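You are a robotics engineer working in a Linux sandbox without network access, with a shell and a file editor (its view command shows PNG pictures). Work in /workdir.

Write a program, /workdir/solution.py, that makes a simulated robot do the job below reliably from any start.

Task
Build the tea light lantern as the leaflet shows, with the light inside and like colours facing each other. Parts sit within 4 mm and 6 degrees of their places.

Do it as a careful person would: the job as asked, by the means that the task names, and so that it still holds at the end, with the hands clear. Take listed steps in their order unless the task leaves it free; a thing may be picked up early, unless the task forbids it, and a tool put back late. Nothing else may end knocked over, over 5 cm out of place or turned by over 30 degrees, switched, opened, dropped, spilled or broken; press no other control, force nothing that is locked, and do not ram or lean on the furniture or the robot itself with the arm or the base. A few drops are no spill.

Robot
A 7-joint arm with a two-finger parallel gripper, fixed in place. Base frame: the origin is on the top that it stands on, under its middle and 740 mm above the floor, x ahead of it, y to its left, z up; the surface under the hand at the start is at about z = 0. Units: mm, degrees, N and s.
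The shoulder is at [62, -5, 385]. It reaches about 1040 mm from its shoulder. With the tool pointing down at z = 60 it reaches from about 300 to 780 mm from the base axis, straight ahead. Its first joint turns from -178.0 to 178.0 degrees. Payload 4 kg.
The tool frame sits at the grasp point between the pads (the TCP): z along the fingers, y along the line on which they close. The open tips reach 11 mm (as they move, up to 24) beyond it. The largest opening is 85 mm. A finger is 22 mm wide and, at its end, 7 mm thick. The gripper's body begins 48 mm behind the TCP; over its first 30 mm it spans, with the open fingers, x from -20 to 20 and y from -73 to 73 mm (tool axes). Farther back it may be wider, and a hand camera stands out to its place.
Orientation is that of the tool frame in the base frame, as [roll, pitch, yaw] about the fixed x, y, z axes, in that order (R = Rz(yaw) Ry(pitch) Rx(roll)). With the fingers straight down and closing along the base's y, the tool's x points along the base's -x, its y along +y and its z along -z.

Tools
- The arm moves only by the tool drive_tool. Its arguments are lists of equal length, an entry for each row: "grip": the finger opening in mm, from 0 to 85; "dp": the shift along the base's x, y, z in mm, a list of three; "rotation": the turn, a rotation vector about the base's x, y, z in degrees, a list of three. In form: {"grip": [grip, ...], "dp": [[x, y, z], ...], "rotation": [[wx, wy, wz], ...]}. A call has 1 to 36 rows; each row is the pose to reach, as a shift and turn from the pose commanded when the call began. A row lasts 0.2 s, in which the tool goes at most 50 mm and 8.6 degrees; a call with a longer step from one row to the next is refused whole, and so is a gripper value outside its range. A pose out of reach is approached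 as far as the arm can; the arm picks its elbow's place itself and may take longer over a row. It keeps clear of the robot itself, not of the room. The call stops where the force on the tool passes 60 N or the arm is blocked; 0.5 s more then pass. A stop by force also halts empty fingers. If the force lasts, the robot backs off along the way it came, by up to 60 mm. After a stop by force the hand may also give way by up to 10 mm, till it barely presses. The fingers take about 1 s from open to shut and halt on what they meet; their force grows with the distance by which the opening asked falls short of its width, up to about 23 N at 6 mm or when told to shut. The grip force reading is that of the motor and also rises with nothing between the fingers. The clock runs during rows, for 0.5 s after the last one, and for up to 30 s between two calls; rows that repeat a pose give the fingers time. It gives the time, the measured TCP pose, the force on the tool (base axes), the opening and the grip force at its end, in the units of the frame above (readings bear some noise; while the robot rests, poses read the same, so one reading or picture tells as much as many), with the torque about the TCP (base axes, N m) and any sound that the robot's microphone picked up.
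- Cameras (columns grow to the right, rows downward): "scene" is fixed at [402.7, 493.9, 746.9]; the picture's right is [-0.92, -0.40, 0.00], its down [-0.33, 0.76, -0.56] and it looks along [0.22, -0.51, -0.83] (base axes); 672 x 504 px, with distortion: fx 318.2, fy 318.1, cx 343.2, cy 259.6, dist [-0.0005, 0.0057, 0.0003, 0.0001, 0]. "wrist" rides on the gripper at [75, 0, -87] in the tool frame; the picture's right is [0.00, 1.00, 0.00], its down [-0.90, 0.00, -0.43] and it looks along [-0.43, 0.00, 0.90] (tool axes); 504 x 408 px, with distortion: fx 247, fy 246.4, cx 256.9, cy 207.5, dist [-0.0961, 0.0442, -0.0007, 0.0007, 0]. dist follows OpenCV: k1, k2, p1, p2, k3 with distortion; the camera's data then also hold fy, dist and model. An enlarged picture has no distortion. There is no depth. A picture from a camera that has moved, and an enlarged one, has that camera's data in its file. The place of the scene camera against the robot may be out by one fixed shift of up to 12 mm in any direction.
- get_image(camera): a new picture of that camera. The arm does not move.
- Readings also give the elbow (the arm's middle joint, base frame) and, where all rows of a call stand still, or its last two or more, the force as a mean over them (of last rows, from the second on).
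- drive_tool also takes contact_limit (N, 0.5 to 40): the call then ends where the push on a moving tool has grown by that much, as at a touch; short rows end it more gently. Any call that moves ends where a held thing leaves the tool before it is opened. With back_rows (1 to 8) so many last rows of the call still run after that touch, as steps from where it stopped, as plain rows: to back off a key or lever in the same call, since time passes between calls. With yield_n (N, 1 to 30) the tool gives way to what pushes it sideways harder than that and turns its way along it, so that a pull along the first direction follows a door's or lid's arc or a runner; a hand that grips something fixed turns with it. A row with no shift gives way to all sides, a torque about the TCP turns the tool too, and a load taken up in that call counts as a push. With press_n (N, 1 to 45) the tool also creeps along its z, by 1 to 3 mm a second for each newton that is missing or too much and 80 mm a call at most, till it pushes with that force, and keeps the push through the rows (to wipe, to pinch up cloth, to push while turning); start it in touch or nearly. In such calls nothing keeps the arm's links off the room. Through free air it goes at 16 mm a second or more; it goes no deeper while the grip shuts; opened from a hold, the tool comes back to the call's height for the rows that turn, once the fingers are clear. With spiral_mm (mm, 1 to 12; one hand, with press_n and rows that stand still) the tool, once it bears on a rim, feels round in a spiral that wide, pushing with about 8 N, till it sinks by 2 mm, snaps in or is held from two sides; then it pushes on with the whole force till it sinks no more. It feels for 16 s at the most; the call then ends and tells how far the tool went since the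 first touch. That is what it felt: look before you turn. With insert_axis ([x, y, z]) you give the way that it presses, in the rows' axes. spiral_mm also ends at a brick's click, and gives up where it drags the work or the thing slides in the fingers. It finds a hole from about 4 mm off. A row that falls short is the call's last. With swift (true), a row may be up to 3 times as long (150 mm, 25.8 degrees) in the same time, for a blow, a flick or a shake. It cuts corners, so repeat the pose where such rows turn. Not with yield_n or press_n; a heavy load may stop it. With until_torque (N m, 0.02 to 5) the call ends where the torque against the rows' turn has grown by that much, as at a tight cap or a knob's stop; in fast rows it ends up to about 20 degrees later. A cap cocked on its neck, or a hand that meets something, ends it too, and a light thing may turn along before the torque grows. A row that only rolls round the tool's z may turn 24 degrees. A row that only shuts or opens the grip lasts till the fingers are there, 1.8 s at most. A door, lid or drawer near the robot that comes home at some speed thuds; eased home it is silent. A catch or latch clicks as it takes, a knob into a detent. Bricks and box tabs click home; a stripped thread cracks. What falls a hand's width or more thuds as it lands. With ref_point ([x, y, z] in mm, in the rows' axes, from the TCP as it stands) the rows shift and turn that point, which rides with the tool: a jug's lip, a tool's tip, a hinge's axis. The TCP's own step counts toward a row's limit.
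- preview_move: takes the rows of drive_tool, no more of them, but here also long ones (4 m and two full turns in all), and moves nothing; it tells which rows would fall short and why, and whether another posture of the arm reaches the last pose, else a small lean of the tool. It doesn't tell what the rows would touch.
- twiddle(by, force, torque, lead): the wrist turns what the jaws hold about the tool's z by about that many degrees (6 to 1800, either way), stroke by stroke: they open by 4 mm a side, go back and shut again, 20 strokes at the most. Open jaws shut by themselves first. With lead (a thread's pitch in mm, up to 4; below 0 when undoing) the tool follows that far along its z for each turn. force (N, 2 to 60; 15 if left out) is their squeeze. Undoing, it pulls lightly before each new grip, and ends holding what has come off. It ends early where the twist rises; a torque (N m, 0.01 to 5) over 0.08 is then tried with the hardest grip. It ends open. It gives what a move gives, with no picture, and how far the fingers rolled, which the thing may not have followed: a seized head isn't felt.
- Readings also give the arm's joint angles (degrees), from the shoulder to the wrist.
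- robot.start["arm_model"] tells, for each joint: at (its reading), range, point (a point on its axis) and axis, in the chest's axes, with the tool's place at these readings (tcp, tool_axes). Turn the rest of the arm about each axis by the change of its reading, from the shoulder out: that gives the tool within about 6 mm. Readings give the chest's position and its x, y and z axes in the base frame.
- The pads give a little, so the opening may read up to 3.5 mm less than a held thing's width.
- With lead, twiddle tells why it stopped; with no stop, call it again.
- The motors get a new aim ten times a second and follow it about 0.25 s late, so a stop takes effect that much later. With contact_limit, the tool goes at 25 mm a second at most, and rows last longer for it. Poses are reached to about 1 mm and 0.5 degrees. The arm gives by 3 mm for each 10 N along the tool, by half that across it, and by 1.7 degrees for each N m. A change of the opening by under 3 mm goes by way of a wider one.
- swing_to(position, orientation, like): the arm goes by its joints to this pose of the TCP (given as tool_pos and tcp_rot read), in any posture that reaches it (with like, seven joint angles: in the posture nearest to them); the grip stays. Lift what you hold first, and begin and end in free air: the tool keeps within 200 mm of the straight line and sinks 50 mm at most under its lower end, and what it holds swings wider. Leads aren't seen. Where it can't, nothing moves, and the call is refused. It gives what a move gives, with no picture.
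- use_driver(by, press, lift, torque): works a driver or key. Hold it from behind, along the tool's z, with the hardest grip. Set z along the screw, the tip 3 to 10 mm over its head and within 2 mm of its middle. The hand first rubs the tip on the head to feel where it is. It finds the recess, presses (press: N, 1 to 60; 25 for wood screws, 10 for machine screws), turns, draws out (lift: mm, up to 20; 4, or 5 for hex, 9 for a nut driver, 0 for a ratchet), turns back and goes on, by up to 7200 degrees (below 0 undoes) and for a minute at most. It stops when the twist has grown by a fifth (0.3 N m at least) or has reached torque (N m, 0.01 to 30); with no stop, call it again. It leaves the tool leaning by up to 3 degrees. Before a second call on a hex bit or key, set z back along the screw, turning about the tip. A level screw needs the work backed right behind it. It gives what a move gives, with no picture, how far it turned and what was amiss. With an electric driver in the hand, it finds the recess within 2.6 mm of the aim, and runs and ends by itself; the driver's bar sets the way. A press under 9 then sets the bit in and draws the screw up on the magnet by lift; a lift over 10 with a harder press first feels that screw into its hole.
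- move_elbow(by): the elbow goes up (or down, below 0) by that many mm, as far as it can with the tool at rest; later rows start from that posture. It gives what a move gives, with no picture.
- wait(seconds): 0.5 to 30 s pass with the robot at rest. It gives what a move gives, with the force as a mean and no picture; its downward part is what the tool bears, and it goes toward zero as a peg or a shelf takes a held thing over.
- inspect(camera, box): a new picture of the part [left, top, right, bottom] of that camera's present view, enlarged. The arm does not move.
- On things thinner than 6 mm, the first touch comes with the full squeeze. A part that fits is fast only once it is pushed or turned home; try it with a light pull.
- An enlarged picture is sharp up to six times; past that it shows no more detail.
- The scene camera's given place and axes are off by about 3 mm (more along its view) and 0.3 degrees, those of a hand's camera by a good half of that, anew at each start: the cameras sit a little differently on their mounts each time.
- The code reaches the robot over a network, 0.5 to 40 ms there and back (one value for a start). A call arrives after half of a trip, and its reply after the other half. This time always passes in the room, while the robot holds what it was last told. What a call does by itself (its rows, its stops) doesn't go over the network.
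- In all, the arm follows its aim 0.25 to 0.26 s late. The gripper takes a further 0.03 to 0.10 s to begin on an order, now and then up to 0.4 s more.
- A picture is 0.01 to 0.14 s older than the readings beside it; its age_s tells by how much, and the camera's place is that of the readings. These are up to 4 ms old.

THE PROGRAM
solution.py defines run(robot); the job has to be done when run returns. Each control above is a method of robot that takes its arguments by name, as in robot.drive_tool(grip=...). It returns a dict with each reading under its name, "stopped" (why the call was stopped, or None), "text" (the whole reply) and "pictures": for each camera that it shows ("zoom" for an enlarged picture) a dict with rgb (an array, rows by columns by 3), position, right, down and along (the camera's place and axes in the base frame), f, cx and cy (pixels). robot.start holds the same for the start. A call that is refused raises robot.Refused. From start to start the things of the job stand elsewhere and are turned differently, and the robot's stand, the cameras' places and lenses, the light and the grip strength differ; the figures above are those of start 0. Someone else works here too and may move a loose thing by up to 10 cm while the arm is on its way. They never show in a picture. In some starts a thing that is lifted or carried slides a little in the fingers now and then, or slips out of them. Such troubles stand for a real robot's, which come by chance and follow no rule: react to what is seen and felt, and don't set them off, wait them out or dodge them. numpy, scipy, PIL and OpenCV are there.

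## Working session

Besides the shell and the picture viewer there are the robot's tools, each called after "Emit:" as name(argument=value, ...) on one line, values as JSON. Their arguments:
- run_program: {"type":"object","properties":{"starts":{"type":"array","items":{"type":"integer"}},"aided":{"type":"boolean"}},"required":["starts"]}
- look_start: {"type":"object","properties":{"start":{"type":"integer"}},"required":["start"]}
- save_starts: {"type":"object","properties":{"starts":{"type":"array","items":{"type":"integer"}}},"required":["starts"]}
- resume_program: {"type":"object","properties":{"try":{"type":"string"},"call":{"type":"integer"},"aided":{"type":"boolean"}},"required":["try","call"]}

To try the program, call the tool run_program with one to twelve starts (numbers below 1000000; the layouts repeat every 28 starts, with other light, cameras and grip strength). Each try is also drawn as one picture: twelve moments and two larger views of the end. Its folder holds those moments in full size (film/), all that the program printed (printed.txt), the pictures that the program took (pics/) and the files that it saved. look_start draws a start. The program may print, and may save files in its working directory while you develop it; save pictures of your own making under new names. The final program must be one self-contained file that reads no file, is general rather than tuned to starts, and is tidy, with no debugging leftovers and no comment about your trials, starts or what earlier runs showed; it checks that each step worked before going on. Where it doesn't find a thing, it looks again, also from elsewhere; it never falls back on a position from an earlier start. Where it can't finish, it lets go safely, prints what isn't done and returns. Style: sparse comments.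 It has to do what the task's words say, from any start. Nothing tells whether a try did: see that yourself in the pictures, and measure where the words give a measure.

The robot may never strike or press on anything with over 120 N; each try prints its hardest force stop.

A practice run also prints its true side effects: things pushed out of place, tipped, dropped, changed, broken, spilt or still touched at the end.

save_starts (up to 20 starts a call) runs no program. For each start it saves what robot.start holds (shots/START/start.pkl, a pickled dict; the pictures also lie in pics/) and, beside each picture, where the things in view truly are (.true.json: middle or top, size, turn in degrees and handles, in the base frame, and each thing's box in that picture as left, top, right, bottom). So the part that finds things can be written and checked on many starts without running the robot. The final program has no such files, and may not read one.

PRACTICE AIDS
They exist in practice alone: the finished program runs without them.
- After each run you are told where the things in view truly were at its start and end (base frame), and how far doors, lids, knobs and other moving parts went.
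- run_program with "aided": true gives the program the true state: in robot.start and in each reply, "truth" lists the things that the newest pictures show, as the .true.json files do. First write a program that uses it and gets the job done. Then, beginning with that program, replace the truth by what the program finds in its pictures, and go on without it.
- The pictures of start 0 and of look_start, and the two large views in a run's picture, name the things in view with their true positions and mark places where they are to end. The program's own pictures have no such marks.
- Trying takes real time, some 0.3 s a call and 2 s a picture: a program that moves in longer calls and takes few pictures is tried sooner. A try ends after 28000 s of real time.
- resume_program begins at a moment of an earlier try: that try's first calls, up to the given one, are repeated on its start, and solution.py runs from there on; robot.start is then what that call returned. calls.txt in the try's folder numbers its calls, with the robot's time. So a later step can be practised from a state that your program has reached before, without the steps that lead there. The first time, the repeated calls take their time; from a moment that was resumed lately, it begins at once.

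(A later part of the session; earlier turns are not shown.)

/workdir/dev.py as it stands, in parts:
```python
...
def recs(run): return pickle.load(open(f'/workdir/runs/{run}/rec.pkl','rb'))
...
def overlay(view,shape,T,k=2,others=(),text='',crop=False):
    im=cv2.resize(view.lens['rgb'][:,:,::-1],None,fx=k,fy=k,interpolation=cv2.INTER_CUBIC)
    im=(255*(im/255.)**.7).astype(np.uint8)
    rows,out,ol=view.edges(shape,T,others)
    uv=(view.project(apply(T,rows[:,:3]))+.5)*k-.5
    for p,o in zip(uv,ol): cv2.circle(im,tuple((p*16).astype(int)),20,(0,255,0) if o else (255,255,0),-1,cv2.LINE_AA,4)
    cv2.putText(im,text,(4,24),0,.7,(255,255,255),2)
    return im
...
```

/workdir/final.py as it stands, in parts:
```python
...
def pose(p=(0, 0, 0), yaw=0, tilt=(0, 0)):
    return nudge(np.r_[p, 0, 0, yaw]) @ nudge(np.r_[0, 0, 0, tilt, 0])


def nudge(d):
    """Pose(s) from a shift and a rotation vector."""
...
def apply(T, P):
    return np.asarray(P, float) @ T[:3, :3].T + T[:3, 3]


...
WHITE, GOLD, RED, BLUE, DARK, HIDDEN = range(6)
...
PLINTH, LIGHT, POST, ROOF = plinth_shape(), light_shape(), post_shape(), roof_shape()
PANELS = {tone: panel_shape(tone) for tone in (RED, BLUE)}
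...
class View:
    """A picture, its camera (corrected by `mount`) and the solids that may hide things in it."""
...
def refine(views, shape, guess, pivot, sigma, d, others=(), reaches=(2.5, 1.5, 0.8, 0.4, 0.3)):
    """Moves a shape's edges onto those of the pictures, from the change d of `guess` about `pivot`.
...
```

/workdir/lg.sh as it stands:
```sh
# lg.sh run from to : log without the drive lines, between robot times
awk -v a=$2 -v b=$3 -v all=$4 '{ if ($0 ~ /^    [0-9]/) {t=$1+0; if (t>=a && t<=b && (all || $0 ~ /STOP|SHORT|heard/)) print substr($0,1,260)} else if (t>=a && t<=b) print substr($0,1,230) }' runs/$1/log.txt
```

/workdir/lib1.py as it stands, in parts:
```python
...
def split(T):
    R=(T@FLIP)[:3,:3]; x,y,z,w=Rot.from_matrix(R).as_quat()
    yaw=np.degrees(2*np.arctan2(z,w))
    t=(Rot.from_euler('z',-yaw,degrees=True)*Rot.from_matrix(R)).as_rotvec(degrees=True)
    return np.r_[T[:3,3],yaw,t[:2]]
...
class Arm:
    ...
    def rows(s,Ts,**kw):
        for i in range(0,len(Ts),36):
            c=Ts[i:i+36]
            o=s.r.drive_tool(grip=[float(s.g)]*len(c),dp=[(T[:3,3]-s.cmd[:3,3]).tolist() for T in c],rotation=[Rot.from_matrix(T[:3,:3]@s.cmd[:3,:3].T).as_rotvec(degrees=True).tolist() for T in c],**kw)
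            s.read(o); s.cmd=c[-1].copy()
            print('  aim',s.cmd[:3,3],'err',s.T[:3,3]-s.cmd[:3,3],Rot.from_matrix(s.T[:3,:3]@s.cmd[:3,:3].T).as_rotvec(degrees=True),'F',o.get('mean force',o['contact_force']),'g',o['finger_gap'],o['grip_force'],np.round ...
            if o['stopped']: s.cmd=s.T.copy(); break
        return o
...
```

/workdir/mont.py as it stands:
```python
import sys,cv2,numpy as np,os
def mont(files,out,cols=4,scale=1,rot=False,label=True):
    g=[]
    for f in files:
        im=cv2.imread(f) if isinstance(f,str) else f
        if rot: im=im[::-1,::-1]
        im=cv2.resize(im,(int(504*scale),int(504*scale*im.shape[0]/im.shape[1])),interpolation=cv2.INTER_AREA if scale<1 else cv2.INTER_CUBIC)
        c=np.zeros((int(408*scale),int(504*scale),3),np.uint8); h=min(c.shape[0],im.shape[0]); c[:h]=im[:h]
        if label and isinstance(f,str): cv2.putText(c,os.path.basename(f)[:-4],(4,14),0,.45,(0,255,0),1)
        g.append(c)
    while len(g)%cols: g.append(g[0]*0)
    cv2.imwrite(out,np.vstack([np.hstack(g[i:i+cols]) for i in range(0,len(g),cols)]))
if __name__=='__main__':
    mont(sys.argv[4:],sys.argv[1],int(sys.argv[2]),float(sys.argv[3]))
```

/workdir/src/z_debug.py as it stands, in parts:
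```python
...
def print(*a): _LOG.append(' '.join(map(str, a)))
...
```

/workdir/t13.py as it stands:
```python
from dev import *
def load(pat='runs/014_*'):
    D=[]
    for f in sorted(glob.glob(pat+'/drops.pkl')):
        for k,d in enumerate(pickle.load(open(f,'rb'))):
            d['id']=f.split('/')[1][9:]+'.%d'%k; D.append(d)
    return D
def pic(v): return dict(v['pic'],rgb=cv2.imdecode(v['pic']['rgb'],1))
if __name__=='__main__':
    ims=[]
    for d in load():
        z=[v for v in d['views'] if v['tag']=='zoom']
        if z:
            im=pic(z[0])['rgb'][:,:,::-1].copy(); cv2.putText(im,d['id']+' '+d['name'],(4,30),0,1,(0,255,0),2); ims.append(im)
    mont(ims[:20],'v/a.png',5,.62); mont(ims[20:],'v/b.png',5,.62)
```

View /workdir/runs/015_start5/film.png

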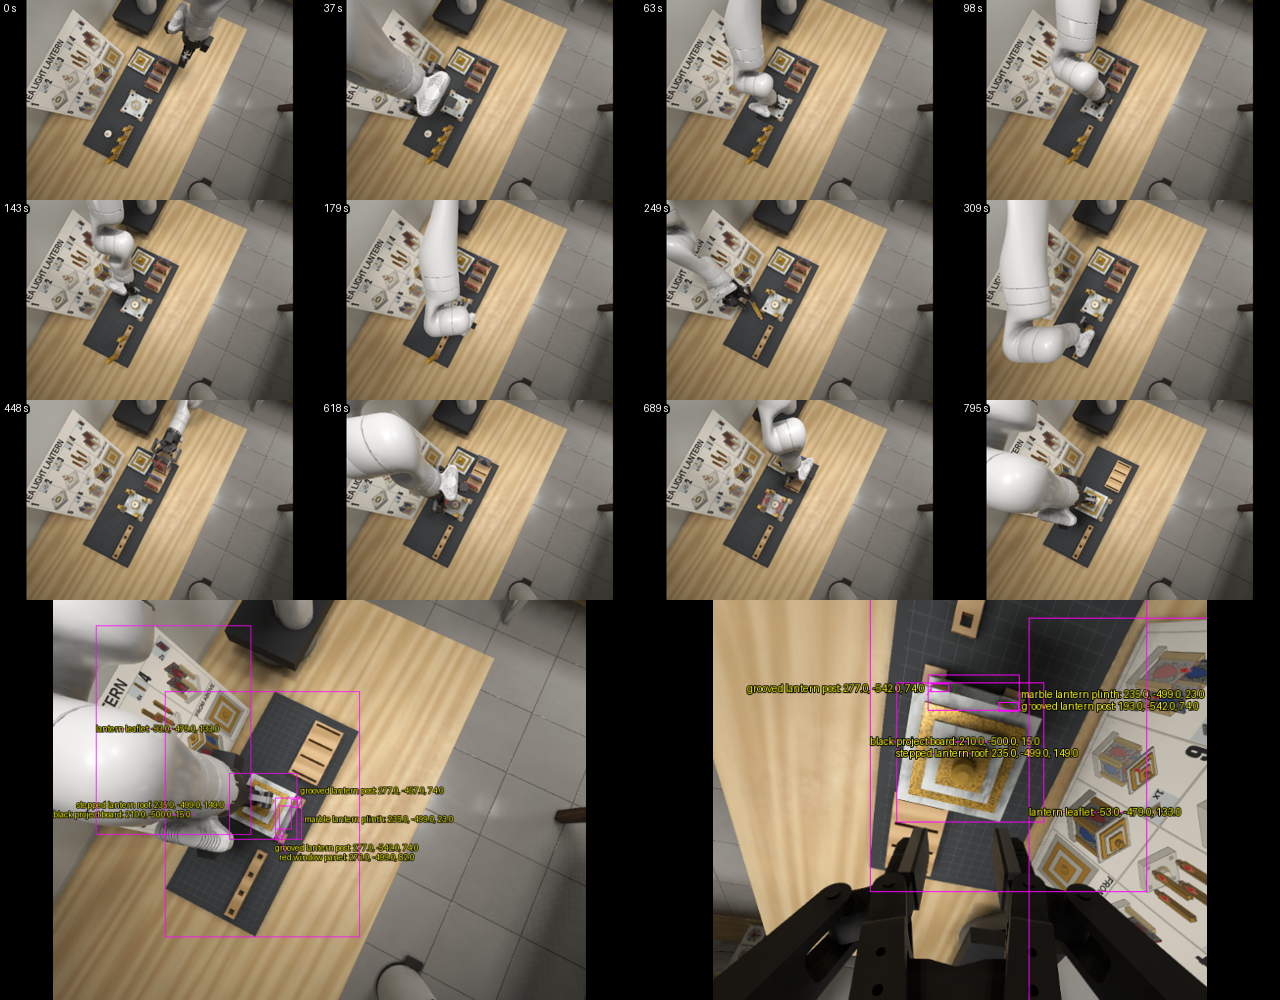

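```bash
cd /workdir; sh lg.sh 015_start1 375 386 1 | grep -v plinth; echo; sh lg.sh 015_start5 370 600 | grep -v plinth
```

```text
    377.2 follow [712.55 170.67  44.44] err [ 0.25  0.53 -0.54] F [0.0, -0.4, 0.2] g 32.1 5 [18 72  8 48 -9 60 -4] el [442 118 510]  
  @69 377.2 post see<descend q 1.00 [758.57 176.42  17.59] K [208.  -9.  17.] yaw -83.1 tilt 90.5 moved [-0.38 -0.12  0.15] ERR [-0.43 -0.58  0.59] -83.0 90
    378.5 follow [711.94 170.51  40.85] err [ 0.16  0.19 -0.95] F [-0.5, -0.3, 0.1] g 32.1 5 [18 73  8 48 -9 59 -4] el [444 114 509]  
# take post 378.5 call 245
    379.9 grip [711.94 170.51  40.85] err [ 0.16  0.09 -0.95] F [-0.33, 0.18, 0.3] g 18.0  [18 73  8 48 -9 59 -4] el [444 115 509]  
    382.4 follow [711.94 170.51  85.85] err [ 0.56  0.09 -1.25] F [0.5, 0.7, 0.2] g 10.0 15 [18 69  8 48 -8 63 -4] el [434 113 538]  
# FALSE take/post
# put_back 382.4 call 247
    383.7 grip [711.94 170.51  85.85] err [ 0.56  0.09 -1.35] F [-0.2, -0.1, 0.12] g 34.2  [18 69  8 48 -8 63 -4] el [434 113 538]  
    385.0 follow [711.89 170.95 165.84] err [ 1.11  0.15 -0.34] F [0.2, 0.9, 0.1] g 34.2  [18 63  8 46 -8 71 -5] el [417 106 577]  
# FALSE put_back/
# search post 385.0 call 249

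!!! dropped red panel at [-169.   16.  226.] 371.7
# FALSE go
# FALSE carry/red panel
# put_back 371.7 call 272
# FALSE put_back/
# search red panel 374.3 call 274
  @73 383.8 red skin200 q 0.16 [ 140.72 -389.64    5.23] K [-110.  -94.    5.] yaw 87.6 tilt 93.6 moved [-117.07  -36.34  -44.36] ERR [-1.28  0.36 -5.77] 88.0 90
  @74 397.1 red skin72 q 0.22 [ 143.24 -389.6    10.05] K [-110.  -92.   10.] yaw -95.9 tilt 90.6 moved [  2.52   0.05 -44.68] ERR [ 1.24  0.4  -0.95] 88.0 90
  @75 397.1 red variant q 0.69 [ 141.63 -389.8    10.85] K [-110.  -93.   11.] yaw -93.2 tilt 89.6 moved [-1.61 -0.2   0.8 ] ERR [-0.37  0.2  -0.15] 88.0 90
# PLAN 252 w74s [ 0. 14. 79.] lean 15>75 goal [-225.   35.   58.] [0. 0. 1.] entry 22
  @77 424.3 red see<approach q 0.62 [ 142.62 -389.92   14.39] K [-110.  -92.   14.] yaw -93.2 tilt 88.4 moved [ 0.98 -0.12  3.54] ERR [0.62 0.08 3.39] 88.0 90
# descend red panel 424.3 call 292
  @78 430.4 red see<descend q 0.72 [ 142.4  -389.95   12.58] K [-110.  -93.   12.] yaw -93.1 tilt 90.0 moved [-0.22 -0.03 -1.81] ERR [0.4  0.05 1.58] 88.0 90
    434.0 follow [ 113.07 -389.16   22.39] err [-0.97  0.46  0.01] F [0.3, 0.9, 1.2] g 84.9 3 [-106   56  -16  116   -6   12  100] el [ -40 -332  622] STOP stopped in row 8: the force on the tool changed by as much a 
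# take red panel 434.9 call 299
  @79 441.0 red gauge<take q 0.67 [ 143.54 -388.9    61.13] K [-111.  -91.   61.] yaw -93.2 tilt 90.9 moved [0.25 0.58 0.16] ERR [0.54 0.1  2.13] 88.0 90
# carry 441.0 call 303
  @80 447.9 red gauge<carry q 0.82 [ 269.26 -272.81  106.96] K [-227.   34.  107.] yaw 0.1 tilt 2.5 moved [ 0.45  1.09 -0.16] ERR [ 0.26  3.19 -1.04] -179.0 1
# lower 447.9 call 306
    454.8 follow [ 270.75 -261.09  113.7 ] err [-0.95  0.79  0.  ] F [-0.1, 0.9, 1.1] g 73.5 4 [ 24  87  12 135  88  58 -41] el [448 163 407] STOP stopped in row 3: the force on the tool changed by as much a 
  @81 454.8 red gauge<lower q 0.00 [ 269.67 -274.74   83.66] K [-225.   35.   83.] yaw -0.0 tilt 0.0 moved [-0.  0.  0.] ERR [-0.33  3.26 -0.34] -179.0 3
  @82 454.8 red gauge<lower q 0.00 [ 269.67 -274.74   83.66] K [-225.   35.   83.] yaw -0.0 tilt 0.0 moved [-0.  0.  0.] ERR [-0.33  3.26 -0.34] -179.0 3
    456.0 follow [ 270.75 -261.09  113.7 ] err [-1.05  0.39  0.  ] F [0.8, 0.1, 1.4] g 73.5 7 [ 23  87  12 135  88  58 -42] el [448 163 407] STOP stopped in row 2: the force on the tool changed by as much a 
  @83 456.0 red gauge<lower q 0.00 [ 269.57 -275.19   83.69] K [-224.   35.   83.] yaw -0.0 tilt 0.1 moved [-0.  0. -0.] ERR [ 0.57  2.81 -0.31] -179.0 3
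  @84 456.0 red gauge<lower q 0.00 [ 269.57 -275.19   83.69] K [-224.   35.   83.] yaw -0.0 tilt 0.1 moved [-0.  0. -0.] ERR [ 0.57  2.81 -0.31] -179.0 3
  @85 457.0 red gauge<lower q 0.00 [ 269.51 -274.99   84.49] K [-225.   34.   84.] yaw -0.0 tilt 0.1 moved [0. 0. 0.] ERR [-0.49  3.01 -0.51] -179.0 3
  @86 457.0 red gauge<lower q 0.00 [ 269.51 -274.99   84.49] K [-225.   34.   84.] yaw -0.0 tilt 0.1 moved [0. 0. 0.] ERR [-0.49  3.01 -0.51] -179.0 3
    461.0 follow [ 270.19 -260.58  113.7 ] err [0.31 1.28 0.  ] F [-0.3, 0.0, 1.9] g 73.5 4 [ 24  87  12 135  88  58 -41] el [449 163 405] STOP stopped in row 3: the force on the tool changed by as much a 
  @87 461.0 red gauge<lower q 0.00 [ 270.35 -273.74   83.66] K [-226.   35.   83.] yaw -0.0 tilt 0.0 moved [0. 0. 0.] ERR [ 0.35  3.26 -1.34] -179.0 3
  @88 461.0 red gauge<lower q 0.00 [ 270.35 -273.74   83.66] K [-226.   35.   83.] yaw -0.0 tilt 0.0 moved [0. 0. 0.] ERR [ 0.35  3.26 -1.34] -179.0 3
    462.2 follow [ 270.19 -260.58  113.7 ] err [-0.19  0.48  0.  ] F [-0.6, 0.6, 1.0] g 73.5 7 [ 23  87  12 135  88  58 -41] el [447 162 407] STOP stopped in row 3: the force on the tool changed by as much a 
  @89 462.2 red gauge<lower q 0.00 [ 269.86 -274.59   83.69] K [-225.   35.   83.] yaw -0.0 tilt 0.1 moved [0. 0. 0.] ERR [-0.14  3.41 -1.31] -179.0 3
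  @90 462.2 red gauge<lower q 0.00 [ 269.86 -274.59   83.69] K [-225.   35.   83.] yaw -0.0 tilt 0.1 moved [0. 0. 0.] ERR [-0.14  3.41 -1.31] -179.0 3
  @91 463.2 red gauge<lower q 0.00 [ 269.91 -274.79   84.49] K [-225.   35.   84.] yaw -0.0 tilt 0.1 moved [0. 0. 0.] ERR [-0.09  3.21 -0.51] -179.0 3
  @92 463.2 red gauge<lower q 0.00 [ 269.91 -274.79   84.49] K [-225.   35.   84.] yaw -0.0 tilt 0.1 moved [0. 0. 0.] ERR [-0.09  3.21 -0.51] -179.0 3
    469.2 follow [ 270.33 -258.8   113.4 ] err [-0.43  0.6   0.  ] F [-1.0, 0.7, 0.1] g 73.5 4 [ 24  87  11 135  88  58 -41] el [447 163 408] STOP stopped in row 3: the force on the tool changed by as much a 
  @93 469.2 red gauge<lower q 0.00 [ 269.77 -272.69   83.39] K [-227.   35.   83.] yaw -0.0 tilt 0.1 moved [-0.  0.  0.] ERR [-0.23  3.31 -0.61] -179.0 3
  @94 469.2 red gauge<lower q 0.00 [ 269.77 -272.69   83.39] K [-227.   35.   83.] yaw -0.0 tilt 0.1 moved [-0.  0.  0.] ERR [-0.23  3.31 -0.61] -179.0 3
    470.4 follow [ 270.33 -258.8   113.4 ] err [-0.23  0.6   0.  ] F [-0.6, -0.3, 2.2] g 73.5 7 [ 24  87  11 135  88  58 -41] el [447 163 408] STOP stopped in row 3: the force on the tool changed by as much a 
  @95 470.4 red gauge<lower q 0.00 [ 269.95 -272.69   83.39] K [-227.   35.   83.] yaw -0.0 tilt 0.1 moved [-0.  0. -0.] ERR [-0.05  3.31 -0.61] -179.0 3
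  @96 470.4 red gauge<lower q 0.00 [ 269.95 -272.69   83.39] K [-227.   35.   83.] yaw -0.0 tilt 0.1 moved [-0.  0. -0.] ERR [-0.05  3.31 -0.61] -179.0 3
  @97 471.4 red gauge<lower q 0.00 [ 270.01 -272.59   85.59] K [-227.   35.   85.] yaw -0.0 tilt 0.1 moved [-0.  0.  0.] ERR [ 0.01  3.41 -0.41] -179.0 3
  @98 471.4 red gauge<lower q 0.00 [ 270.01 -272.59   85.59] K [-227.   35.   85.] yaw -0.0 tilt 0.1 moved [-0.  0.  0.] ERR [ 0.01  3.41 -0.41] -179.0 3
    473.6 follow [ 270.24 -262.35  113.6 ] err [0.06 0.65 0.  ] F [0.3, 0.3, 1.0] g 73.5 4 [ 23  87  12 135  88  58 -42] el [450 157 407] STOP stopped in row 3: the force on the tool changed by as much a 
  @99 473.6 red gauge<lower q 0.00 [ 270.17 -276.19   83.59] K [-223.   35.   83.] yaw -0.0 tilt 0.1 moved [-0.  0.  0.] ERR [ 0.17  3.81 -1.41] -179.0 3
  @100 473.6 red gauge<lower q 0.00 [ 270.17 -276.19   83.59] K [-223.   35.   83.] yaw -0.0 tilt 0.1 moved [-0.  0.  0.] ERR [ 0.17  3.81 -1.41] -179.0 3
    474.8 follow [ 270.24 -262.35  113.6 ] err [0.06 0.15 0.  ] F [-0.1, -0.8, 2.0] g 73.5 7 [ 23  87  12 135  89  58 -42] el [448 161 404] STOP stopped in row 3: the force on the tool changed by as much a 
  @101 474.8 red gauge<lower q 0.00 [ 270.16 -276.69   83.59] K [-223.   35.   83.] yaw -0.0 tilt 0.1 moved [0. 0. 0.] ERR [ 0.16  3.31 -1.41] -179.0 3
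  @102 474.8 red gauge<lower q 0.00 [ 270.16 -276.69   83.59] K [-223.   35.   83.] yaw -0.0 tilt 0.1 moved [0. 0. 0.] ERR [ 0.16  3.31 -1.41] -179.0 3
  @103 475.8 red gauge<lower q 0.00 [ 269.81 -276.39   84.59] K [-223.   35.   84.] yaw -0.0 tilt 0.1 moved [-0.  0.  0.] ERR [-0.19  3.61 -1.41] -179.0 3
  @104 475.8 red gauge<lower q 0.00 [ 269.81 -276.39   84.59] K [-223.   35.   84.] yaw -0.0 tilt 0.1 moved [-0.  0.  0.] ERR [-0.19  3.61 -1.41] -179.0 3
    480.0 follow [ 271.99 -260.99  113.7 ] err [-0.19  0.99  0.  ] F [0.1, 0.7, 1.9] g 73.5 4 [ 23  86  12 135  88  58 -40] el [447 160 409] STOP stopped in row 3: the force on the tool changed by as much a 
  @105 480.0 red gauge<lower q 0.00 [ 271.55 -274.39   83.64] K [-225.   37.   83.] yaw 0.1 tilt 0.3 moved [-0.  0. -0.] ERR [ 0.55  2.61 -0.36] -179.0 3
  @106 480.0 red gauge<lower q 0.00 [ 271.55 -274.39   83.64] K [-225.   37.   83.] yaw 0.1 tilt 0.3 moved [-0.  0. -0.] ERR [ 0.55  2.61 -0.36] -179.0 3
    481.1 follow [ 271.99 -260.99  114.  ] err [-0.39  0.49  0.  ] F [0.3, 0.8, 2.3] g 73.5 7 [ 23  87  12 135  88  58 -41] el [448 161 404] STOP stopped in row 3: the force on the tool changed by as much a 
  @107 481.1 red gauge<lower q 0.00 [ 271.37 -275.1    84.04] K [-225.   36.   84.] yaw 0.1 tilt 0.4 moved [0. 0. 0.] ERR [ 0.37  2.9  -0.96] -179.0 4
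  @108 481.1 red gauge<lower q 0.00 [ 271.37 -275.1    84.04] K [-225.   36.   84.] yaw 0.1 tilt 0.4 moved [0. 0. 0.] ERR [ 0.37  2.9  -0.96] -179.0 4
  @109 482.2 red gauge<lower q 0.00 [ 271.53 -275.05   84.66] K [-225.   37.   84.] yaw -0.0 tilt 0.4 moved [ 0.  0. -0.] ERR [ 0.53  2.95 -1.34] -179.0 4
  @110 482.2 red gauge<lower q 0.00 [ 271.53 -275.05   84.66] K [-225.   37.   84.] yaw -0.0 tilt 0.4 moved [ 0.  0. -0.] ERR [ 0.53  2.95 -1.34] -179.0 4
    490.1 follow [ 268.58 -261.05  113.8 ] err [0.12 0.75 0.  ] F [-0.1, -0.3, 1.6] g 73.5 4 [ 23  87  11 135  88  58 -42] el [447 158 403] STOP stopped in row 4: the force on the tool changed by as much a 
  @111 490.1 red gauge<lower q 0.00 [ 268.57 -274.9    83.84] K [-225.   34.   84.] yaw -0.0 tilt 0.3 moved [0. 0. 0.] ERR [-0.43  3.1  -1.16] -179.0 3
  @112 490.1 red gauge<lower q 0.00 [ 268.57 -274.9    83.84] K [-225.   34.   84.] yaw -0.0 tilt 0.3 moved [0. 0. 0.] ERR [-0.43  3.1  -1.16] -179.0 3
    491.3 follow [ 268.58 -261.05  113.6 ] err [-0.08  0.65  0.  ] F [0.4, 0.0, 2.0] g 73.5 7 [ 23  87  11 135  88  58 -42] el [447 158 403] STOP stopped in row 3: the force on the tool changed by as much a 
  @113 491.3 red gauge<lower q 0.00 [ 268.53 -274.95   83.61] K [-225.   34.   83.] yaw -0.1 tilt 0.4 moved [-0.  0. -0.] ERR [-0.47  3.05 -0.39] -179.0 3
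  @114 491.3 red gauge<lower q 0.00 [ 268.53 -274.95   83.61] K [-225.   34.   83.] yaw -0.1 tilt 0.4 moved [-0.  0. -0.] ERR [-0.47  3.05 -0.39] -179.0 3
  @115 492.4 red gauge<lower q 0.00 [ 268.54 -274.99   83.49] K [-225.   34.   83.] yaw -0.1 tilt 0.4 moved [-0.  0.  0.] ERR [-0.46  3.01 -0.51] -179.0 3
  @116 492.4 red gauge<lower q 0.00 [ 268.54 -274.99   83.49] K [-225.   34.   83.] yaw -0.1 tilt 0.4 moved [-0.  0.  0.] ERR [-0.46  3.01 -0.51] -179.0 3
    497.4 follow [ 271.73 -258.67  113.9 ] err [-0.73  0.27  0.  ] F [-0.2, -0.2, 0.1] g 73.5 4 [ 23  86  11 135  88  58 -41] el [449 160 409] STOP stopped in row 4: the force on the tool changed by as much a 
  @117 497.4 red gauge<lower q 0.00 [ 270.83 -272.79   83.84] K [-227.   36.   84.] yaw -0.0 tilt 0.1 moved [0. 0. 0.] ERR [-0.17  3.21 -1.16] -179.0 3
  @118 497.4 red gauge<lower q 0.00 [ 270.83 -272.79   83.84] K [-227.   36.   84.] yaw -0.0 tilt 0.1 moved [0. 0. 0.] ERR [-0.17  3.21 -1.16] -179.0 3
    498.6 follow [ 271.73 -258.67  113.6 ] err [-1.13  0.17  0.  ] F [0.2, -0.3, 1.5] g 73.5 7 [ 23  87  11 135  88  58 -41] el [448 159 406] STOP stopped in row 3: the force on the tool changed by as much a 
  @119 498.6 red gauge<lower q 0.00 [ 270.44 -272.99   83.59] K [-227.   35.   83.] yaw -0.0 tilt 0.1 moved [0. 0. 0.] ERR [-0.56  3.01 -0.41] -179.0 3
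  @120 498.6 red gauge<lower q 0.00 [ 270.44 -272.99   83.59] K [-227.   35.   83.] yaw -0.0 tilt 0.1 moved [0. 0. 0.] ERR [-0.56  3.01 -0.41] -179.0 3
  @121 499.7 red gauge<lower q 0.00 [ 271.59 -272.59   84.29] K [-227.   37.   84.] yaw -0.0 tilt 0.1 moved [0. 0. 0.] ERR [-0.41  3.41 -0.71] -179.0 3
  @122 499.7 red gauge<lower q 0.00 [ 271.59 -272.59   84.29] K [-227.   37.   84.] yaw -0.0 tilt 0.1 moved [0. 0. 0.] ERR [-0.41  3.41 -0.71] -179.0 3
    502.9 follow [ 268.85 -262.61  113.6 ] err [-0.15  1.21  0.  ] F [0.5, 0.3, 1.6] g 73.5 4 [ 23  87  11 135  89  58 -42] el [447 159 402] STOP stopped in row 3: the force on the tool changed by as much a 
  @123 502.9 red gauge<lower q 0.00 [ 268.73 -275.84   83.56] K [-224.   34.   83.] yaw -0.1 tilt 0.3 moved [-0. -0.  0.] ERR [-0.27  3.16 -0.44] -179.0 3
  @124 502.9 red gauge<lower q 0.00 [ 268.73 -275.84   83.56] K [-224.   34.   83.] yaw -0.1 tilt 0.3 moved [-0. -0.  0.] ERR [-0.27  3.16 -0.44] -179.0 3
    504.1 follow [ 268.85 -262.61  113.5 ] err [-0.15  0.91  0.  ] F [0.2, -0.1, 1.7] g 73.5 7 [ 23  87  11 135  89  58 -42] el [449 161 404] STOP stopped in row 3: the force on the tool changed by as much a 
  @125 504.1 red gauge<lower q 0.00 [ 268.75 -276.14   83.46] K [-223.   34.   83.] yaw -0.1 tilt 0.4 moved [-0. -0. -0.] ERR [-0.25  2.86 -0.54] -179.0 3
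  @126 504.1 red gauge<lower q 0.00 [ 268.75 -276.14   83.46] K [-223.   34.   83.] yaw -0.1 tilt 0.4 moved [-0. -0. -0.] ERR [-0.25  2.86 -0.54] -179.0 3
  @127 505.2 red gauge<lower q 0.00 [ 268.68 -276.29   84.29] K [-223.   34.   84.] yaw -0.0 tilt 0.3 moved [0. 0. 0.] ERR [-0.32  3.71 -0.71] -179.0 3
  @128 505.2 red gauge<lower q 0.00 [ 268.68 -276.29   84.29] K [-223.   34.   84.] yaw -0.0 tilt 0.3 moved [0. 0. 0.] ERR [-0.32  3.71 -0.71] -179.0 3
    510.3 follow [ 272.46 -262.42  113.7 ] err [-1.16  0.62  0.  ] F [0.3, -0.2, 0.6] g 73.5 4 [ 23  87  12 135  88  58 -41] el [448 162 404] STOP stopped in row 3: the force on the tool changed by as much a 
  @129 510.3 red gauge<lower q 0.00 [ 271.05 -276.34   83.71] K [-223.   36.   83.] yaw 0.0 tilt 0.3 moved [-0.  0. -0.] ERR [ 0.05  2.66 -1.29] -179.0 3
  @130 510.3 red gauge<lower q 0.00 [ 271.05 -276.34   83.71] K [-223.   36.   83.] yaw 0.0 tilt 0.3 moved [-0.  0. -0.] ERR [ 0.05  2.66 -1.29] -179.0 3
    511.4 follow [ 272.46 -262.42  113.4 ] err [-1.36  0.42  0.  ] F [-1.6, 0.4, 2.0] g 73.5 7 [ 23  87  12 135  88  58 -41] el [451 158 407] STOP stopped in row 2: the force on the tool changed by as much a 
  @131 511.4 red gauge<lower q 0.00 [ 270.85 -276.39   83.34] K [-223.   36.   83.] yaw 0.0 tilt 0.3 moved [ 0. -0. -0.] ERR [-0.15  2.61 -0.66] -179.0 3
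  @132 511.4 red gauge<lower q 0.00 [ 270.85 -276.39   83.34] K [-223.   36.   83.] yaw 0.0 tilt 0.3 moved [ 0. -0. -0.] ERR [-0.15  2.61 -0.66] -179.0 3
  @133 512.4 red gauge<lower q 0.00 [ 271.18 -276.4    84.19] K [-223.   36.   84.] yaw -0.1 tilt 0.5 moved [ 0.  0. -0.] ERR [ 0.18  3.6  -0.81] -179.0 3
  @134 512.4 red gauge<lower q 0.00 [ 271.18 -276.4    84.19] K [-223.   36.   84.] yaw -0.1 tilt 0.5 moved [ 0.  0. -0.] ERR [ 0.18  3.6  -0.81] -179.0 3
    515.6 follow [ 269.35 -259.33  113.8 ] err [-0.45  0.43  0.  ] F [-0.6, 0.5, 2.2] g 73.5 4 [ 23  87  11 135  88  58 -42] el [448 162 405] STOP stopped in row 4: the force on the tool changed by as much a 
  @135 515.6 red gauge<lower q 0.00 [ 268.82 -273.5    83.84] K [-226.   34.   84.] yaw 0.1 tilt 0.3 moved [-0.  0.  0.] ERR [-0.18  3.5  -1.16] -179.0 3
  @136 515.6 red gauge<lower q 0.00 [ 268.82 -273.5    83.84] K [-226.   34.   84.] yaw 0.1 tilt 0.3 moved [-0.  0.  0.] ERR [-0.18  3.5  -1.16] -179.0 3
    516.8 follow [ 269.35 -259.33  113.5 ] err [-0.25  0.73  0.  ] F [0.1, 1.0, 2.3] g 73.5 7 [ 23  87  11 135  88  58 -42] el [448 162 407] STOP stopped in row 3: the force on the tool changed by as much a 
  @137 516.8 red gauge<lower q 0.00 [ 269.23 -273.1    83.49] K [-227.   34.   83.] yaw 0.0 tilt 0.5 moved [ 0.  0. -0.] ERR [ 0.23  2.9  -0.51] -179.0 3
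  @138 516.8 red gauge<lower q 0.00 [ 269.23 -273.1    83.49] K [-227.   34.   83.] yaw 0.0 tilt 0.5 moved [ 0.  0. -0.] ERR [ 0.23  2.9  -0.51] -179.0 3
  @139 517.9 red gauge<lower q 0.00 [ 268.38 -273.4    84.14] K [-226.   33.   84.] yaw -0.0 tilt 0.3 moved [ 0.  0. -0.] ERR [ 0.38  3.6  -0.86] -179.0 4
  @140 517.9 red gauge<lower q 0.00 [ 268.38 -273.4    84.14] K [-226.   33.   84.] yaw -0.0 tilt 0.3 moved [ 0.  0. -0.] ERR [ 0.38  3.6  -0.86] -179.0 4
# FALSE lower/red panel
# FALSE carry/red panel
# put_back 517.9 call 402
# carry 517.9 call 402
# FALSE go
# FALSE carry/red panel
    519.6 follow [ 269.35 -259.33  113.7 ] err [0.15 0.63 0.  ] F [0.6, 0.4, 0.4] g 73.5 4 [ 23  87  11 135  88  58 -41] el [446 161 406] STOP stopped in row 2: the force on the tool changed by as much a 
# PLAN 1 std [ 0.  0. 79.] lean 0>0 goal [ -1. -42.  82.] [0. 0. 1.] entry 100
  @142 525.9 red see<approach q 0.27 [ 272.8  -270.67   83.42] K [-229.   38.   83.] yaw -0.4 tilt 2.5 moved [ 3.39  2.62 -0.32] ERR [  2.8  -19.67  15.42] 180.0 32
# search red panel 525.9 call 407
  @143 535.0 red skin200 q 0.15 [ 269.91 -249.45   65.4 ] K [-250.   35.   65.] yaw -0.7 tilt 31.7 moved [ 12.56 103.19  15.81] ERR [-0.09  1.55 -2.6 ] 180.0 32
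  @144 546.3 red skin72 q 0.11 [ 268.62 -252.08   69.4 ] K [-248.   34.   69.] yaw 1.8 tilt 34.7 moved [ -1.29  -2.63 -45.49] ERR [-1.38 -1.08  1.4 ] 180.0 32
  @145 546.3 red variant q 0.80 [ 269.79 -250.58   68.3 ] K [-249.   35.   68.] yaw -0.0 tilt 31.8 moved [ 1.17  1.51 -1.1 ] ERR [-0.21  0.42  0.3 ] 180.0 32
# PLAN 148 w74s [ -0. -15.  74.] lean 13>45 goal [ -1. -42. 127.] [0. 0. 1.] entry 55
  @147 556.1 red see<approach q 0.90 [ 269.94 -250.95   69.61] K [-249.   35.   69.] yaw 0.1 tilt 31.7 moved [ 0.15 -0.37  1.31] ERR [-0.06  0.05  1.61] 180.0 32
# descend red panel 556.1 call 421
  @148 563.1 red see<descend q 0.85 [ 270.37 -251.72   69.85] K [-248.   35.   70.] yaw -0.3 tilt 30.8 moved [ 0.42 -0.77  0.24] ERR [ 0.37 -0.72  1.85] 180.0 32
# take red panel 572.2 call 434
  @149 578.3 red gauge<take q 0.84 [ 271.29 -251.94  117.41] K [-248.   36.  117.] yaw -0.5 tilt 29.9 moved [ 0.27 -0.47  0.26] ERR [ 0.29 -0.94  1.41] 180.0 32
# carry 578.3 call 438
  @150 582.8 red gauge<carry q 0.85 [ 191.8  -498.21  209.53] K [ -1. -43. 209.] yaw 90.1 tilt 0.9 moved [-0.06  0.11  0.24] ERR [ 1.8  -0.21  0.53] -90.0 2
# lower 582.8 call 440
  @151 592.6 red gauge<lower q 0.88 [ 192.37 -499.65  125.01] K [  0. -42. 125.] yaw 90.0 tilt 1.5 moved [-0.66 -0.15 -0.16] ERR [1.37 0.35 1.01] -90.0 2
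# seated red panel 595.5 call 449
```

```bash
cd /workdir; grep -n -B14 -A22 'FALSE take/blue' runs/015_start14/log.txt | cut -c1-250;  grep -n -B10 -A6 'FALSE descend' runs/015_start14/log.txt | cut -c1-250
```

```text
488-    610.4 follow [776.44 230.46 137.45] err [-1.14 -0.66  0.25] F [-0.2, 1.2, -0.7] g 26.2 5 [ 10  79  17  19 -42  82 -91] el [472  68 459]  
489-    611.3 follow [775.98 230.49 137.31] err [-1.48 -0.49  0.39] F [-1.3, -0.5, -0.7] g 26.2 5 [ 11  77  17  24 -42  79 -89] el [464  71 475]  
490-    614.1 follow [776.04 230.49  90.31] err [-2.04 -1.09 -0.11] F [0.8, 0.3, -1.3] g 26.2 5 [ 10  81  16  24 -42  75 -87] el [469  71 449]  
491-  @116 614.1 blue see<descend q 0.97 [774.86 228.98  57.84] K [-275.   36.   58.] yaw -90.1 tilt 0.1 moved [ 0.23 -0.86 -0.11] ERR [-0.14 -1.02 -0.16] 90.0 0
492-    615.4 follow [776.9  230.13  87.44] err [-2.2  -2.43  0.16] F [0.5, 0.0, -0.9] g 26.2 5 [ 11  81  16  24 -42  75 -88] el [471  72 448]  
493-    616.3 follow [776.99 230.94  87.28] err [-1.29 -1.54 -0.08] F [0.4, 0.3, -0.2] g 26.2 5 [ 10  83  16  21 -42  77 -89] el [473  70 442]  
494-    617.2 follow [776.48 230.72  87.37] err [-0.88 -0.52  0.83] F [0.0, 0.1, 0.2] g 26.2 5 [ 10  82  16  23 -42  76 -88] el [470  71 443]  
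495-    618.2 follow [776.04 230.02  86.85] err [-0.74 -1.92 -0.25] F [-0.1, 0.2, 0.1] g 26.2 5 [ 10  82  16  21 -42  77 -89] el [473  69 439]  
496-    619.1 follow [775.77 230.59  87.31] err [-1.47 -1.09 -0.31] F [-0.1, 0.8, 0.2] g 26.2 5 [ 11  81  16  24 -42  75 -88] el [470  76 447]  
497-    620.0 follow [776.11 230.31  87.51] err [-1.81 -1.11 -0.51] F [0.4, 0.8, 0.1] g 26.2 5 [ 11  81  16  24 -42  75 -88] el [469  73 445]  
498-# take blue panel 620.0 call 425
499-    621.5 grip [776.11 230.31  87.51] err [-0.81 -0.91 -0.61] F [-0.2, -0.23, 0.34] g 5.4  [ 11  82  16  23 -42  76 -88] el [469  71 443]  
500-    624.1 follow [776.11 230.31 132.51] err [-2.11 -0.81  0.49] F [0.3, -0.2, 0.1] g 5.4 15 [ 11  78  16  24 -41  78 -89] el [464  71 472]  
501-  @117 624.1 blue gauge<take q 0.99 [773.73 230.33  91.55] K [-274.   34.   91.] yaw -89.9 tilt 0.3 moved [ -0.36   1.25 -12.39] ERR [-0.27 -0.67  0.55] 90.0 0
502:# FALSE take/blue panel
503-# put_back 624.1 call 428
504-# carry 624.1 call 428
505-  @118 624.1 blue gauge<carry q 0.98 [773.51 230.5   91.27] K [-274.   34.   91.] yaw -89.8 tilt 0.2 moved [-0.22  0.18 -0.28] ERR [-0.49 -0.5   0.27] 90.0 0
506-# lower 624.1 call 429
507-    625.9 follow [777.52 228.74 120.07] err [-1.92 -0.54 -0.37] F [0.1, -0.7, -0.1] g 5.4 5 [ 10  79  16  23 -41  78 -89] el [467  73 464]  
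508-    626.8 follow [777.32 228.63 120.59] err [-1.62 -0.33  0.31] F [0.2, -0.2, -0.6] g 5.4 5 [ 10  79  16  23 -41  78 -89] el [466  69 465]  
509-    627.8 follow [777.21 228.37 120.38] err [-1.41 -0.47  1.32] F [-0.1, -0.1, -1.3] g 5.4 5 [ 10  78  16  24 -42  77 -89] el [467  68 468]  
510-    628.7 follow [777.05 228.67 119.69] err [-1.55 -0.47 -0.59] F [-0.4, 0.1, -0.6] g 5.4 5 [ 11  79  16  24 -41  77 -89] el [464  71 464]  
511-    631.0 follow [777.05 228.67 107.69] err [-1.35 -0.27  1.01] F [-1.2, -0.3, -0.1] g 5.4 4 [ 10  80  16  22 -41  78 -90] el [470  73 454]  
512-    632.4 follow [777.05 228.67  96.56] err [-1.35 -0.17  2.64] F [-1.0, 0.9, 2.9] g 5.4 7 [ 10  81  16  22 -41  77 -89] el [468  68 450]  
513-  @119 632.4 blue gauge<lower q 0.96 [775.11 229.1   57.98] K [-276.   36.   58.] yaw -89.9 tilt 0.3 moved [ 0.09 -0.48  0.5 ] ERR [-0.89 -0.9  -0.02] 90.0 0
514-    633.8 grip [777.05 228.67  96.56] err [-0.25 -0.57  0.74] F [-0.5, 0.16, 0.61] g 20.8  [ 10  82  16  21 -41  77 -89] el [471  69 446]  
515-    635.3 follow [776.78 228.67 176.55] err [-0.08 -0.97  0.25] F [-0.7, 0.4, 0.7] g 20.8  [ 10  76  16  19 -40  84 -93] el [463  65 485]  
516-# PLAN 64 std [ 0.  0. 79.] lean 30>30 goal [42. -0. 81.] [0. 0. 1.] entry 100
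517-    636.3 travel [775.61 229.19 172.48] err [-0.61 -1.19  0.02] F [0.4, 0.4, -0.6] g 25.8  [  8  77  13  19 -42  84 -90] el [469  51 473]  
518-  @121 636.3 blue see<approach q 0.96 [774.89 229.46  58.  ] K [-275.   35.   58.] yaw -90.0 tilt 0.4 moved [-0.22  0.36  0.02] ERR [-0.11 -0.54 -0.  ] 90.0 0
519-# descend blue panel 636.3 call 440
520-    638.7 follow [775.63 230.86 137.48] err [-2.23 -0.76 -0.58] F [0.0, -0.1, 0.3] g 25.8 5 [  9  78  15  25 -45  79 -86] el [468  57 473]  
521-    639.6 follow [776.59 230.6  137.84] err [-1.39 -0.5  -0.04] F [-0.1, 0.3, 0.5] g 25.8 5 [  9  78  15  24 -45  79 -87] el [466  56 470]  
522-    642.4 follow [776.52 230.6   90.84] err [-1.72 -1.6   0.56] F [-0.7, -0.5, 0.3] g 25.8 5 [  9  82  14  24 -45  76 -85] el [474  57 440]  
523-  @122 642.4 blue see<descend q 0.95 [774.74 228.4   57.84] K [-275.   36.   58.] yaw -90.0 tilt 0.3 moved [-0.14 -1.06 -0.15] ERR [-0.26 -1.6  -0.16] 90.0 0
524-    643.7 follow [776.52 230.15  86.78] err [-1.52 -1.25  0.32] F [0.7, 0.4, -0.8] g 25.8 5 [  8  82  14  24 -46  76 -84] el [474  55 439]  
585-# PLAN 9 std [-1. -1. 58.] lean 15>15 goal [  0.   0. 149.] [0. 0. 1.] entry 8
586-    691.3 travel [744.94 362.02 150.8 ] err [-2.44 -0.02 -2.  ] F [0.6, 0.5, 0.5] g 42.8  [26 69 -6 37  5 59  4] el [418 164 537]  
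587-  @147 691.3 roof see<approach q 1.00 [746.5  362.99  33.47] K [-247.  -98.   33.] yaw 2.9 tilt 0.6 moved [0.75 0.41 0.22] ERR [-0.5  -0.01  0.47] -87.0 0
588-# descend roof 691.3 call 493
589-    693.9 follow [747.54 362.38 118.04] err [-2.54 -0.98 -0.14] F [0.0, 0.0, 0.1] g 42.8 5 [26 70 -6 40  5 54  3] el [418 166 526]  
590-    694.9 follow [747.61 363.01 116.88] err [-1.71 -0.51  0.12] F [-0.1, -0.2, 0.2] g 42.8 5 [25 71 -6 38  5 55  4] el [427 166 520]  
591-    695.8 follow [747.14 362.96 116.3 ] err [-2.24 -0.46  0.8 ] F [0.1, -0.1, 0.9] g 42.8 5 [25 71 -6 39  5 55  4] el [422 165 521]  
592-    698.5 follow [747.22 362.83  69.3 ] err [-1.12 -0.23 -0.7 ] F [1.0, -1.2, 0.0] g 42.8 5 [26 75 -6 39  5 50  4] el [428 168 496]  
593-  @148 698.5 roof see<descend q 0.33 [746.68 361.46  33.1 ] K [-247.  -97.   33.] yaw 0.7 tilt 0.9 moved [ 0.18 -1.54 -0.37] ERR [57.68 19.46  0.1 ] -85.0 0
594-    700.0 follow [747.12 362.99 129.3 ] err [-0.92 -1.19  1.8 ] F [-0.7, 0.0, 0.4] g 42.8  [26 70 -6 39  5 56  4] el [420 165 527]  
595:# FALSE descend/
596-# PLAN 9 std [-1. -1. 58.] lean 16>15 goal [  0.   0. 149.] [0. 0. 1.] entry 8
597-    701.0 travel [745.06 362.5  151.01] err [ 0.44 -2.3   1.39] F [0.2, 0.1, -0.1] g 42.8  [26 68 -6 39  5 57  4] el [412 166 543]  
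598-  @150 701.0 roof see<approach q 0.32 [745.98 368.26  34.15] K [-246. -104.   34.] yaw -0.0 tilt 0.4 moved [-0.52  5.27  0.68] ERR [56.98 26.26  1.15] -85.0 0
599-# search roof 701.0 call 501
600-    705.8 travel [687.27 331.62 251.14] err [-0.87 -1.12  0.36] F [0.4, 0.2, 0.5] g 42.8  [  34   52   15   56  -14   59 -110] el [340 180 645]  
601-  @151 705.8 roof see<<genexpr> q 1.00 [688.96 341.97  33.04] K [-189.  -77.   33.] yaw 5.4 tilt 0.4 moved [-1.79 -4.1   0.04] ERR [-0.04 -0.03  0.04] -85.0 0
```

```bash
cd /workdir; cat > rv.py <<'EOF'
# rv.py run k k k ... : overlays of recorded fits
from dev import *
SH={'plinth':PLINTH,'tea light':LIGHT,'post':POST,'roof':ROOF,'red':PANELS[RED],'blue':PANELS[BLUE]}
def rviews(r): return [View(dict(p,rgb=cv2.imdecode(p['rgb'],1)),r['mount'],s) for p,s in zip(r['pics'],r['screens'])]
if __name__=='__main__':
    R=recs(sys.argv[1]); ims=[]
    for k in map(int,sys.argv[2:]):
        r=R[k]
        for v in rviews(r): ims.append(overlay(v,SH[r['name']],r['T'],1,r.get('others',()),'%d %s %.2f'%(k,r['tag'],r['q'])))
    mont(ims,'v/a.png',3,1 if len(ims)<7 else .8)
EOF
python rv.py 015_start5 77 78 79 80 81 150
```

```text
(no output)
```

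View /workdir/v/a.png

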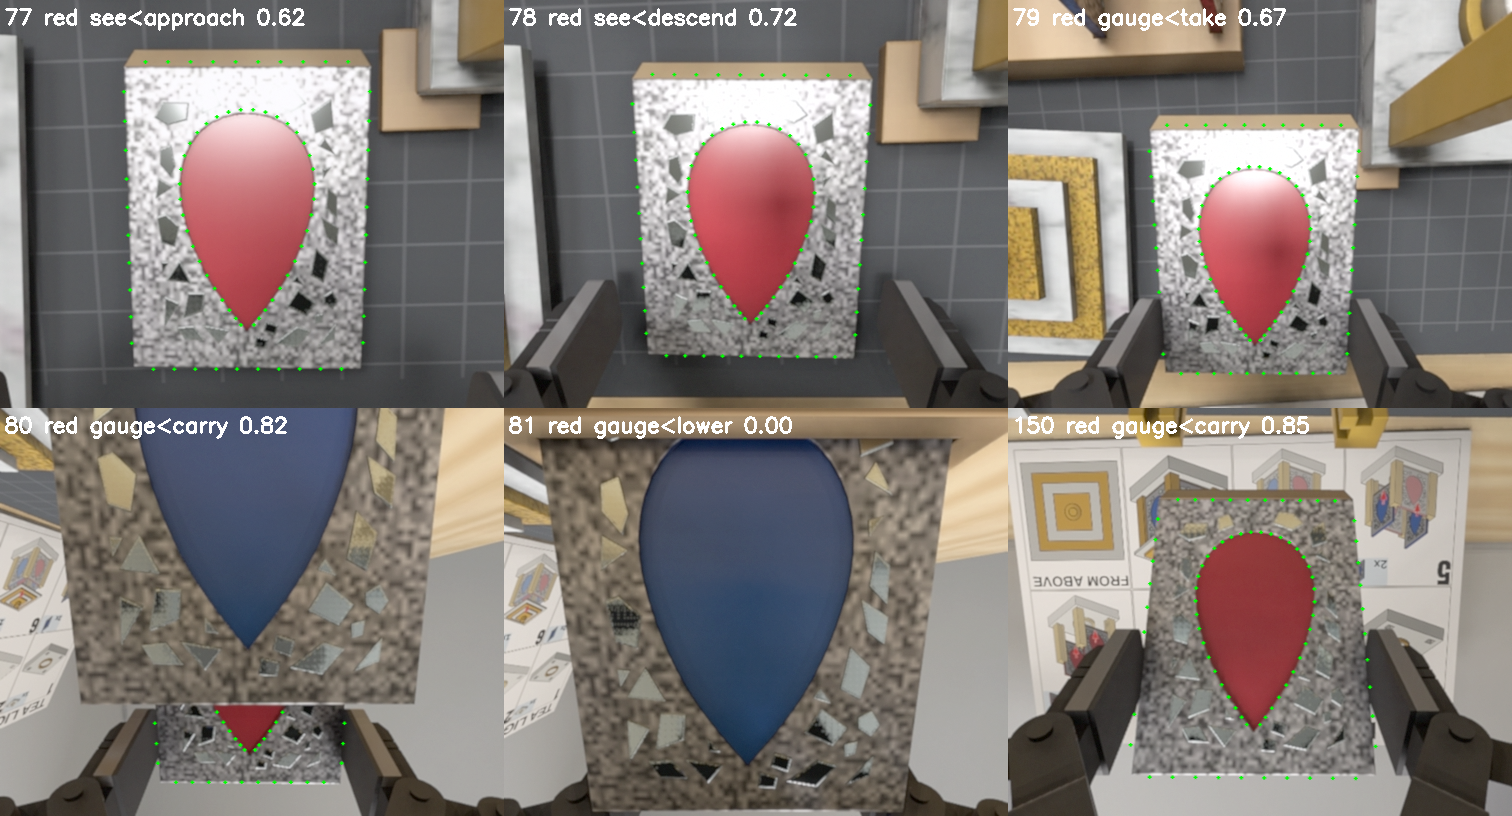

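```bash
cd /workdir; cat > t23.py <<'EOF'
from t13 import *
from rv import rviews,SH
import copy
P={d['id']:d for d in pickle.load(open('v/poses.pkl','rb'))}
cases=[]
for d in load():
    if 'panel' in d['name'] and d['id'] in P and d['id'] not in ('14.4','17.1','17.3','17.4','12.7'):
        for v in d['views']:
            if v['tag']=='zoom': cases.append((d['id'],View(pic(v),d['mount'],v['screens']),SH[d['name'].split()[0]],P[d['id']]['T'],np.array(d['truth']['centre'])))
for k,r in enumerate(recs('015_start5')):
    if k in (77,78,79,147,148,149,150): cases.append((k,rviews(r)[0],SH[r['name']],r['T'],np.array(r['truth']['centre'])))
res=[]
for k,v,sh,T,c in cases:
    eye=apply(inv(T),v.T[:3,3])-(0,0,50); dist=norm(eye)
    if abs(eye[1])/dist<0.6: continue
    o=[]
    paint=(sh.rows[:,6:9]*sh.rows[:,9:12]).sum(1)<-0.5
    for sel in (paint,~paint):
        s=copy.copy(sh); s.rows=sh.rows[sel].copy()
        if sel is not paint: s.rows[:,12]=WHITE
        piv=T@pose((0,0,50)); d,e,f,w=refine([v],s,T,piv,np.array([3,10,3,.1,.1,.1]),np.zeros(6))
        X=piv@nudge(d)@inv(piv)@T
        err=inv(T)[:3,:3]@(apply(X,(0,0,49.5))-c)
        o+=[err@eye/dist/dist*100,err[2],f]
    res.append(o); print(k,'%.0f'%dist,np.array(o))
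print(np.median(res,0))
EOF
python t23.py
```

```text
12.4 318 [ 0.7  -0.66  0.97  0.6  -0.3   0.85]
12.4 318 [ 0.31 -0.22  1.    0.49 -0.42  0.87]
12.4 317 [ 0.21  0.18  1.    1.03 -0.7   0.86]
12.5 317 [0.32 0.24 0.98 0.1  0.6  0.72]
12.5 318 [-0.05  0.29  1.   -0.41  0.55  0.76]
12.5 317 [ 0.69  0.84  0.85 -0.22  1.11  0.96]
12.6 318 [ 0.57  0.8   0.96 -0.03  0.35  0.94]
12.6 317 [0.31 0.77 0.99 0.44 1.05 0.76]
12.6 316 [0.7  1.45 0.97 1.46 0.58 0.89]
13.2 315 [ 0.21  0.38  1.   -1.76  2.31  0.73]
13.2 315 [ 0.73  0.98  1.   -0.21  0.39  0.77]
13.2 316 [ 2.33  2.34  0.93 -0.06  1.    0.67]
14.3 317 [ 0.66 -1.09  1.   -1.18 -0.22  0.91]
14.3 314 [ 1.53  1.02  0.98 -0.69 -1.4   0.92]
14.3 316 [ 0.64 -0.43  1.   -1.37 -0.87  0.89]
14.6 315 [ 1.86  2.07  1.   -0.19  1.29  0.93]
14.6 315 [ 0.66  0.51  0.97 -1.65  1.95  0.86]
14.6 315 [ 0.55  1.52  1.   -1.17  1.1   0.81]
15.2 317 [ 1.78 -1.18  1.    0.27 -0.38  0.94]
15.2 318 [ 0.93 -0.84  1.   -1.98  0.26  0.93]
15.2 318 [ 0.3  -1.15  0.99 -1.79  1.25  0.9 ]
15.4 319 [ 0.8   0.11  1.   -1.76  2.21  0.92]
15.4 319 [ 0.51  0.97  1.   -0.51  0.71  0.89]
15.4 320 [ 1.61  2.24  0.95 -1.32  0.4   0.77]
16.1 318 [ 0.53 -0.68  1.   -0.28  0.02  0.93]
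16.1 317 [ 0.31 -0.38  1.   -1.19 -0.47  0.93]
16.1 317 [ 1.75  1.    0.85 -2.15 -1.88  0.49]
16.2 316 [ 0.85  2.21  1.   -2.25 -4.11  0.75]
16.2 316 [0.7  1.77 1.   0.95 2.2  0.75]
16.2 316 [ 0.91  2.18  1.   -0.83 -1.6   0.73]
17.2 317 [0.71 1.57 1.   0.6  1.11 0.83]
17.2 317 [ 0.92  1.82  1.   -0.24 -0.59  0.55]
77 201 [ 1.91 -0.6   0.72  0.32  0.75  0.8 ]
78 125 [ 1.3  -0.39  0.82  0.29  0.89  0.88]
79 120 [ 1.82 -0.58  0.79  0.47  0.74  0.92]
147 204 [ 0.92  1.6   1.   -0.03  0.42  0.69]
148 137 [1.37 1.25 1.   0.7  0.64 0.77]
149 133 [1.29 0.78 1.   0.92 0.37 0.84]
150 132 [1.45 0.58 1.   1.86 0.07 0.59]
[ 0.71  0.77  1.   -0.21  0.42  0.85]
```

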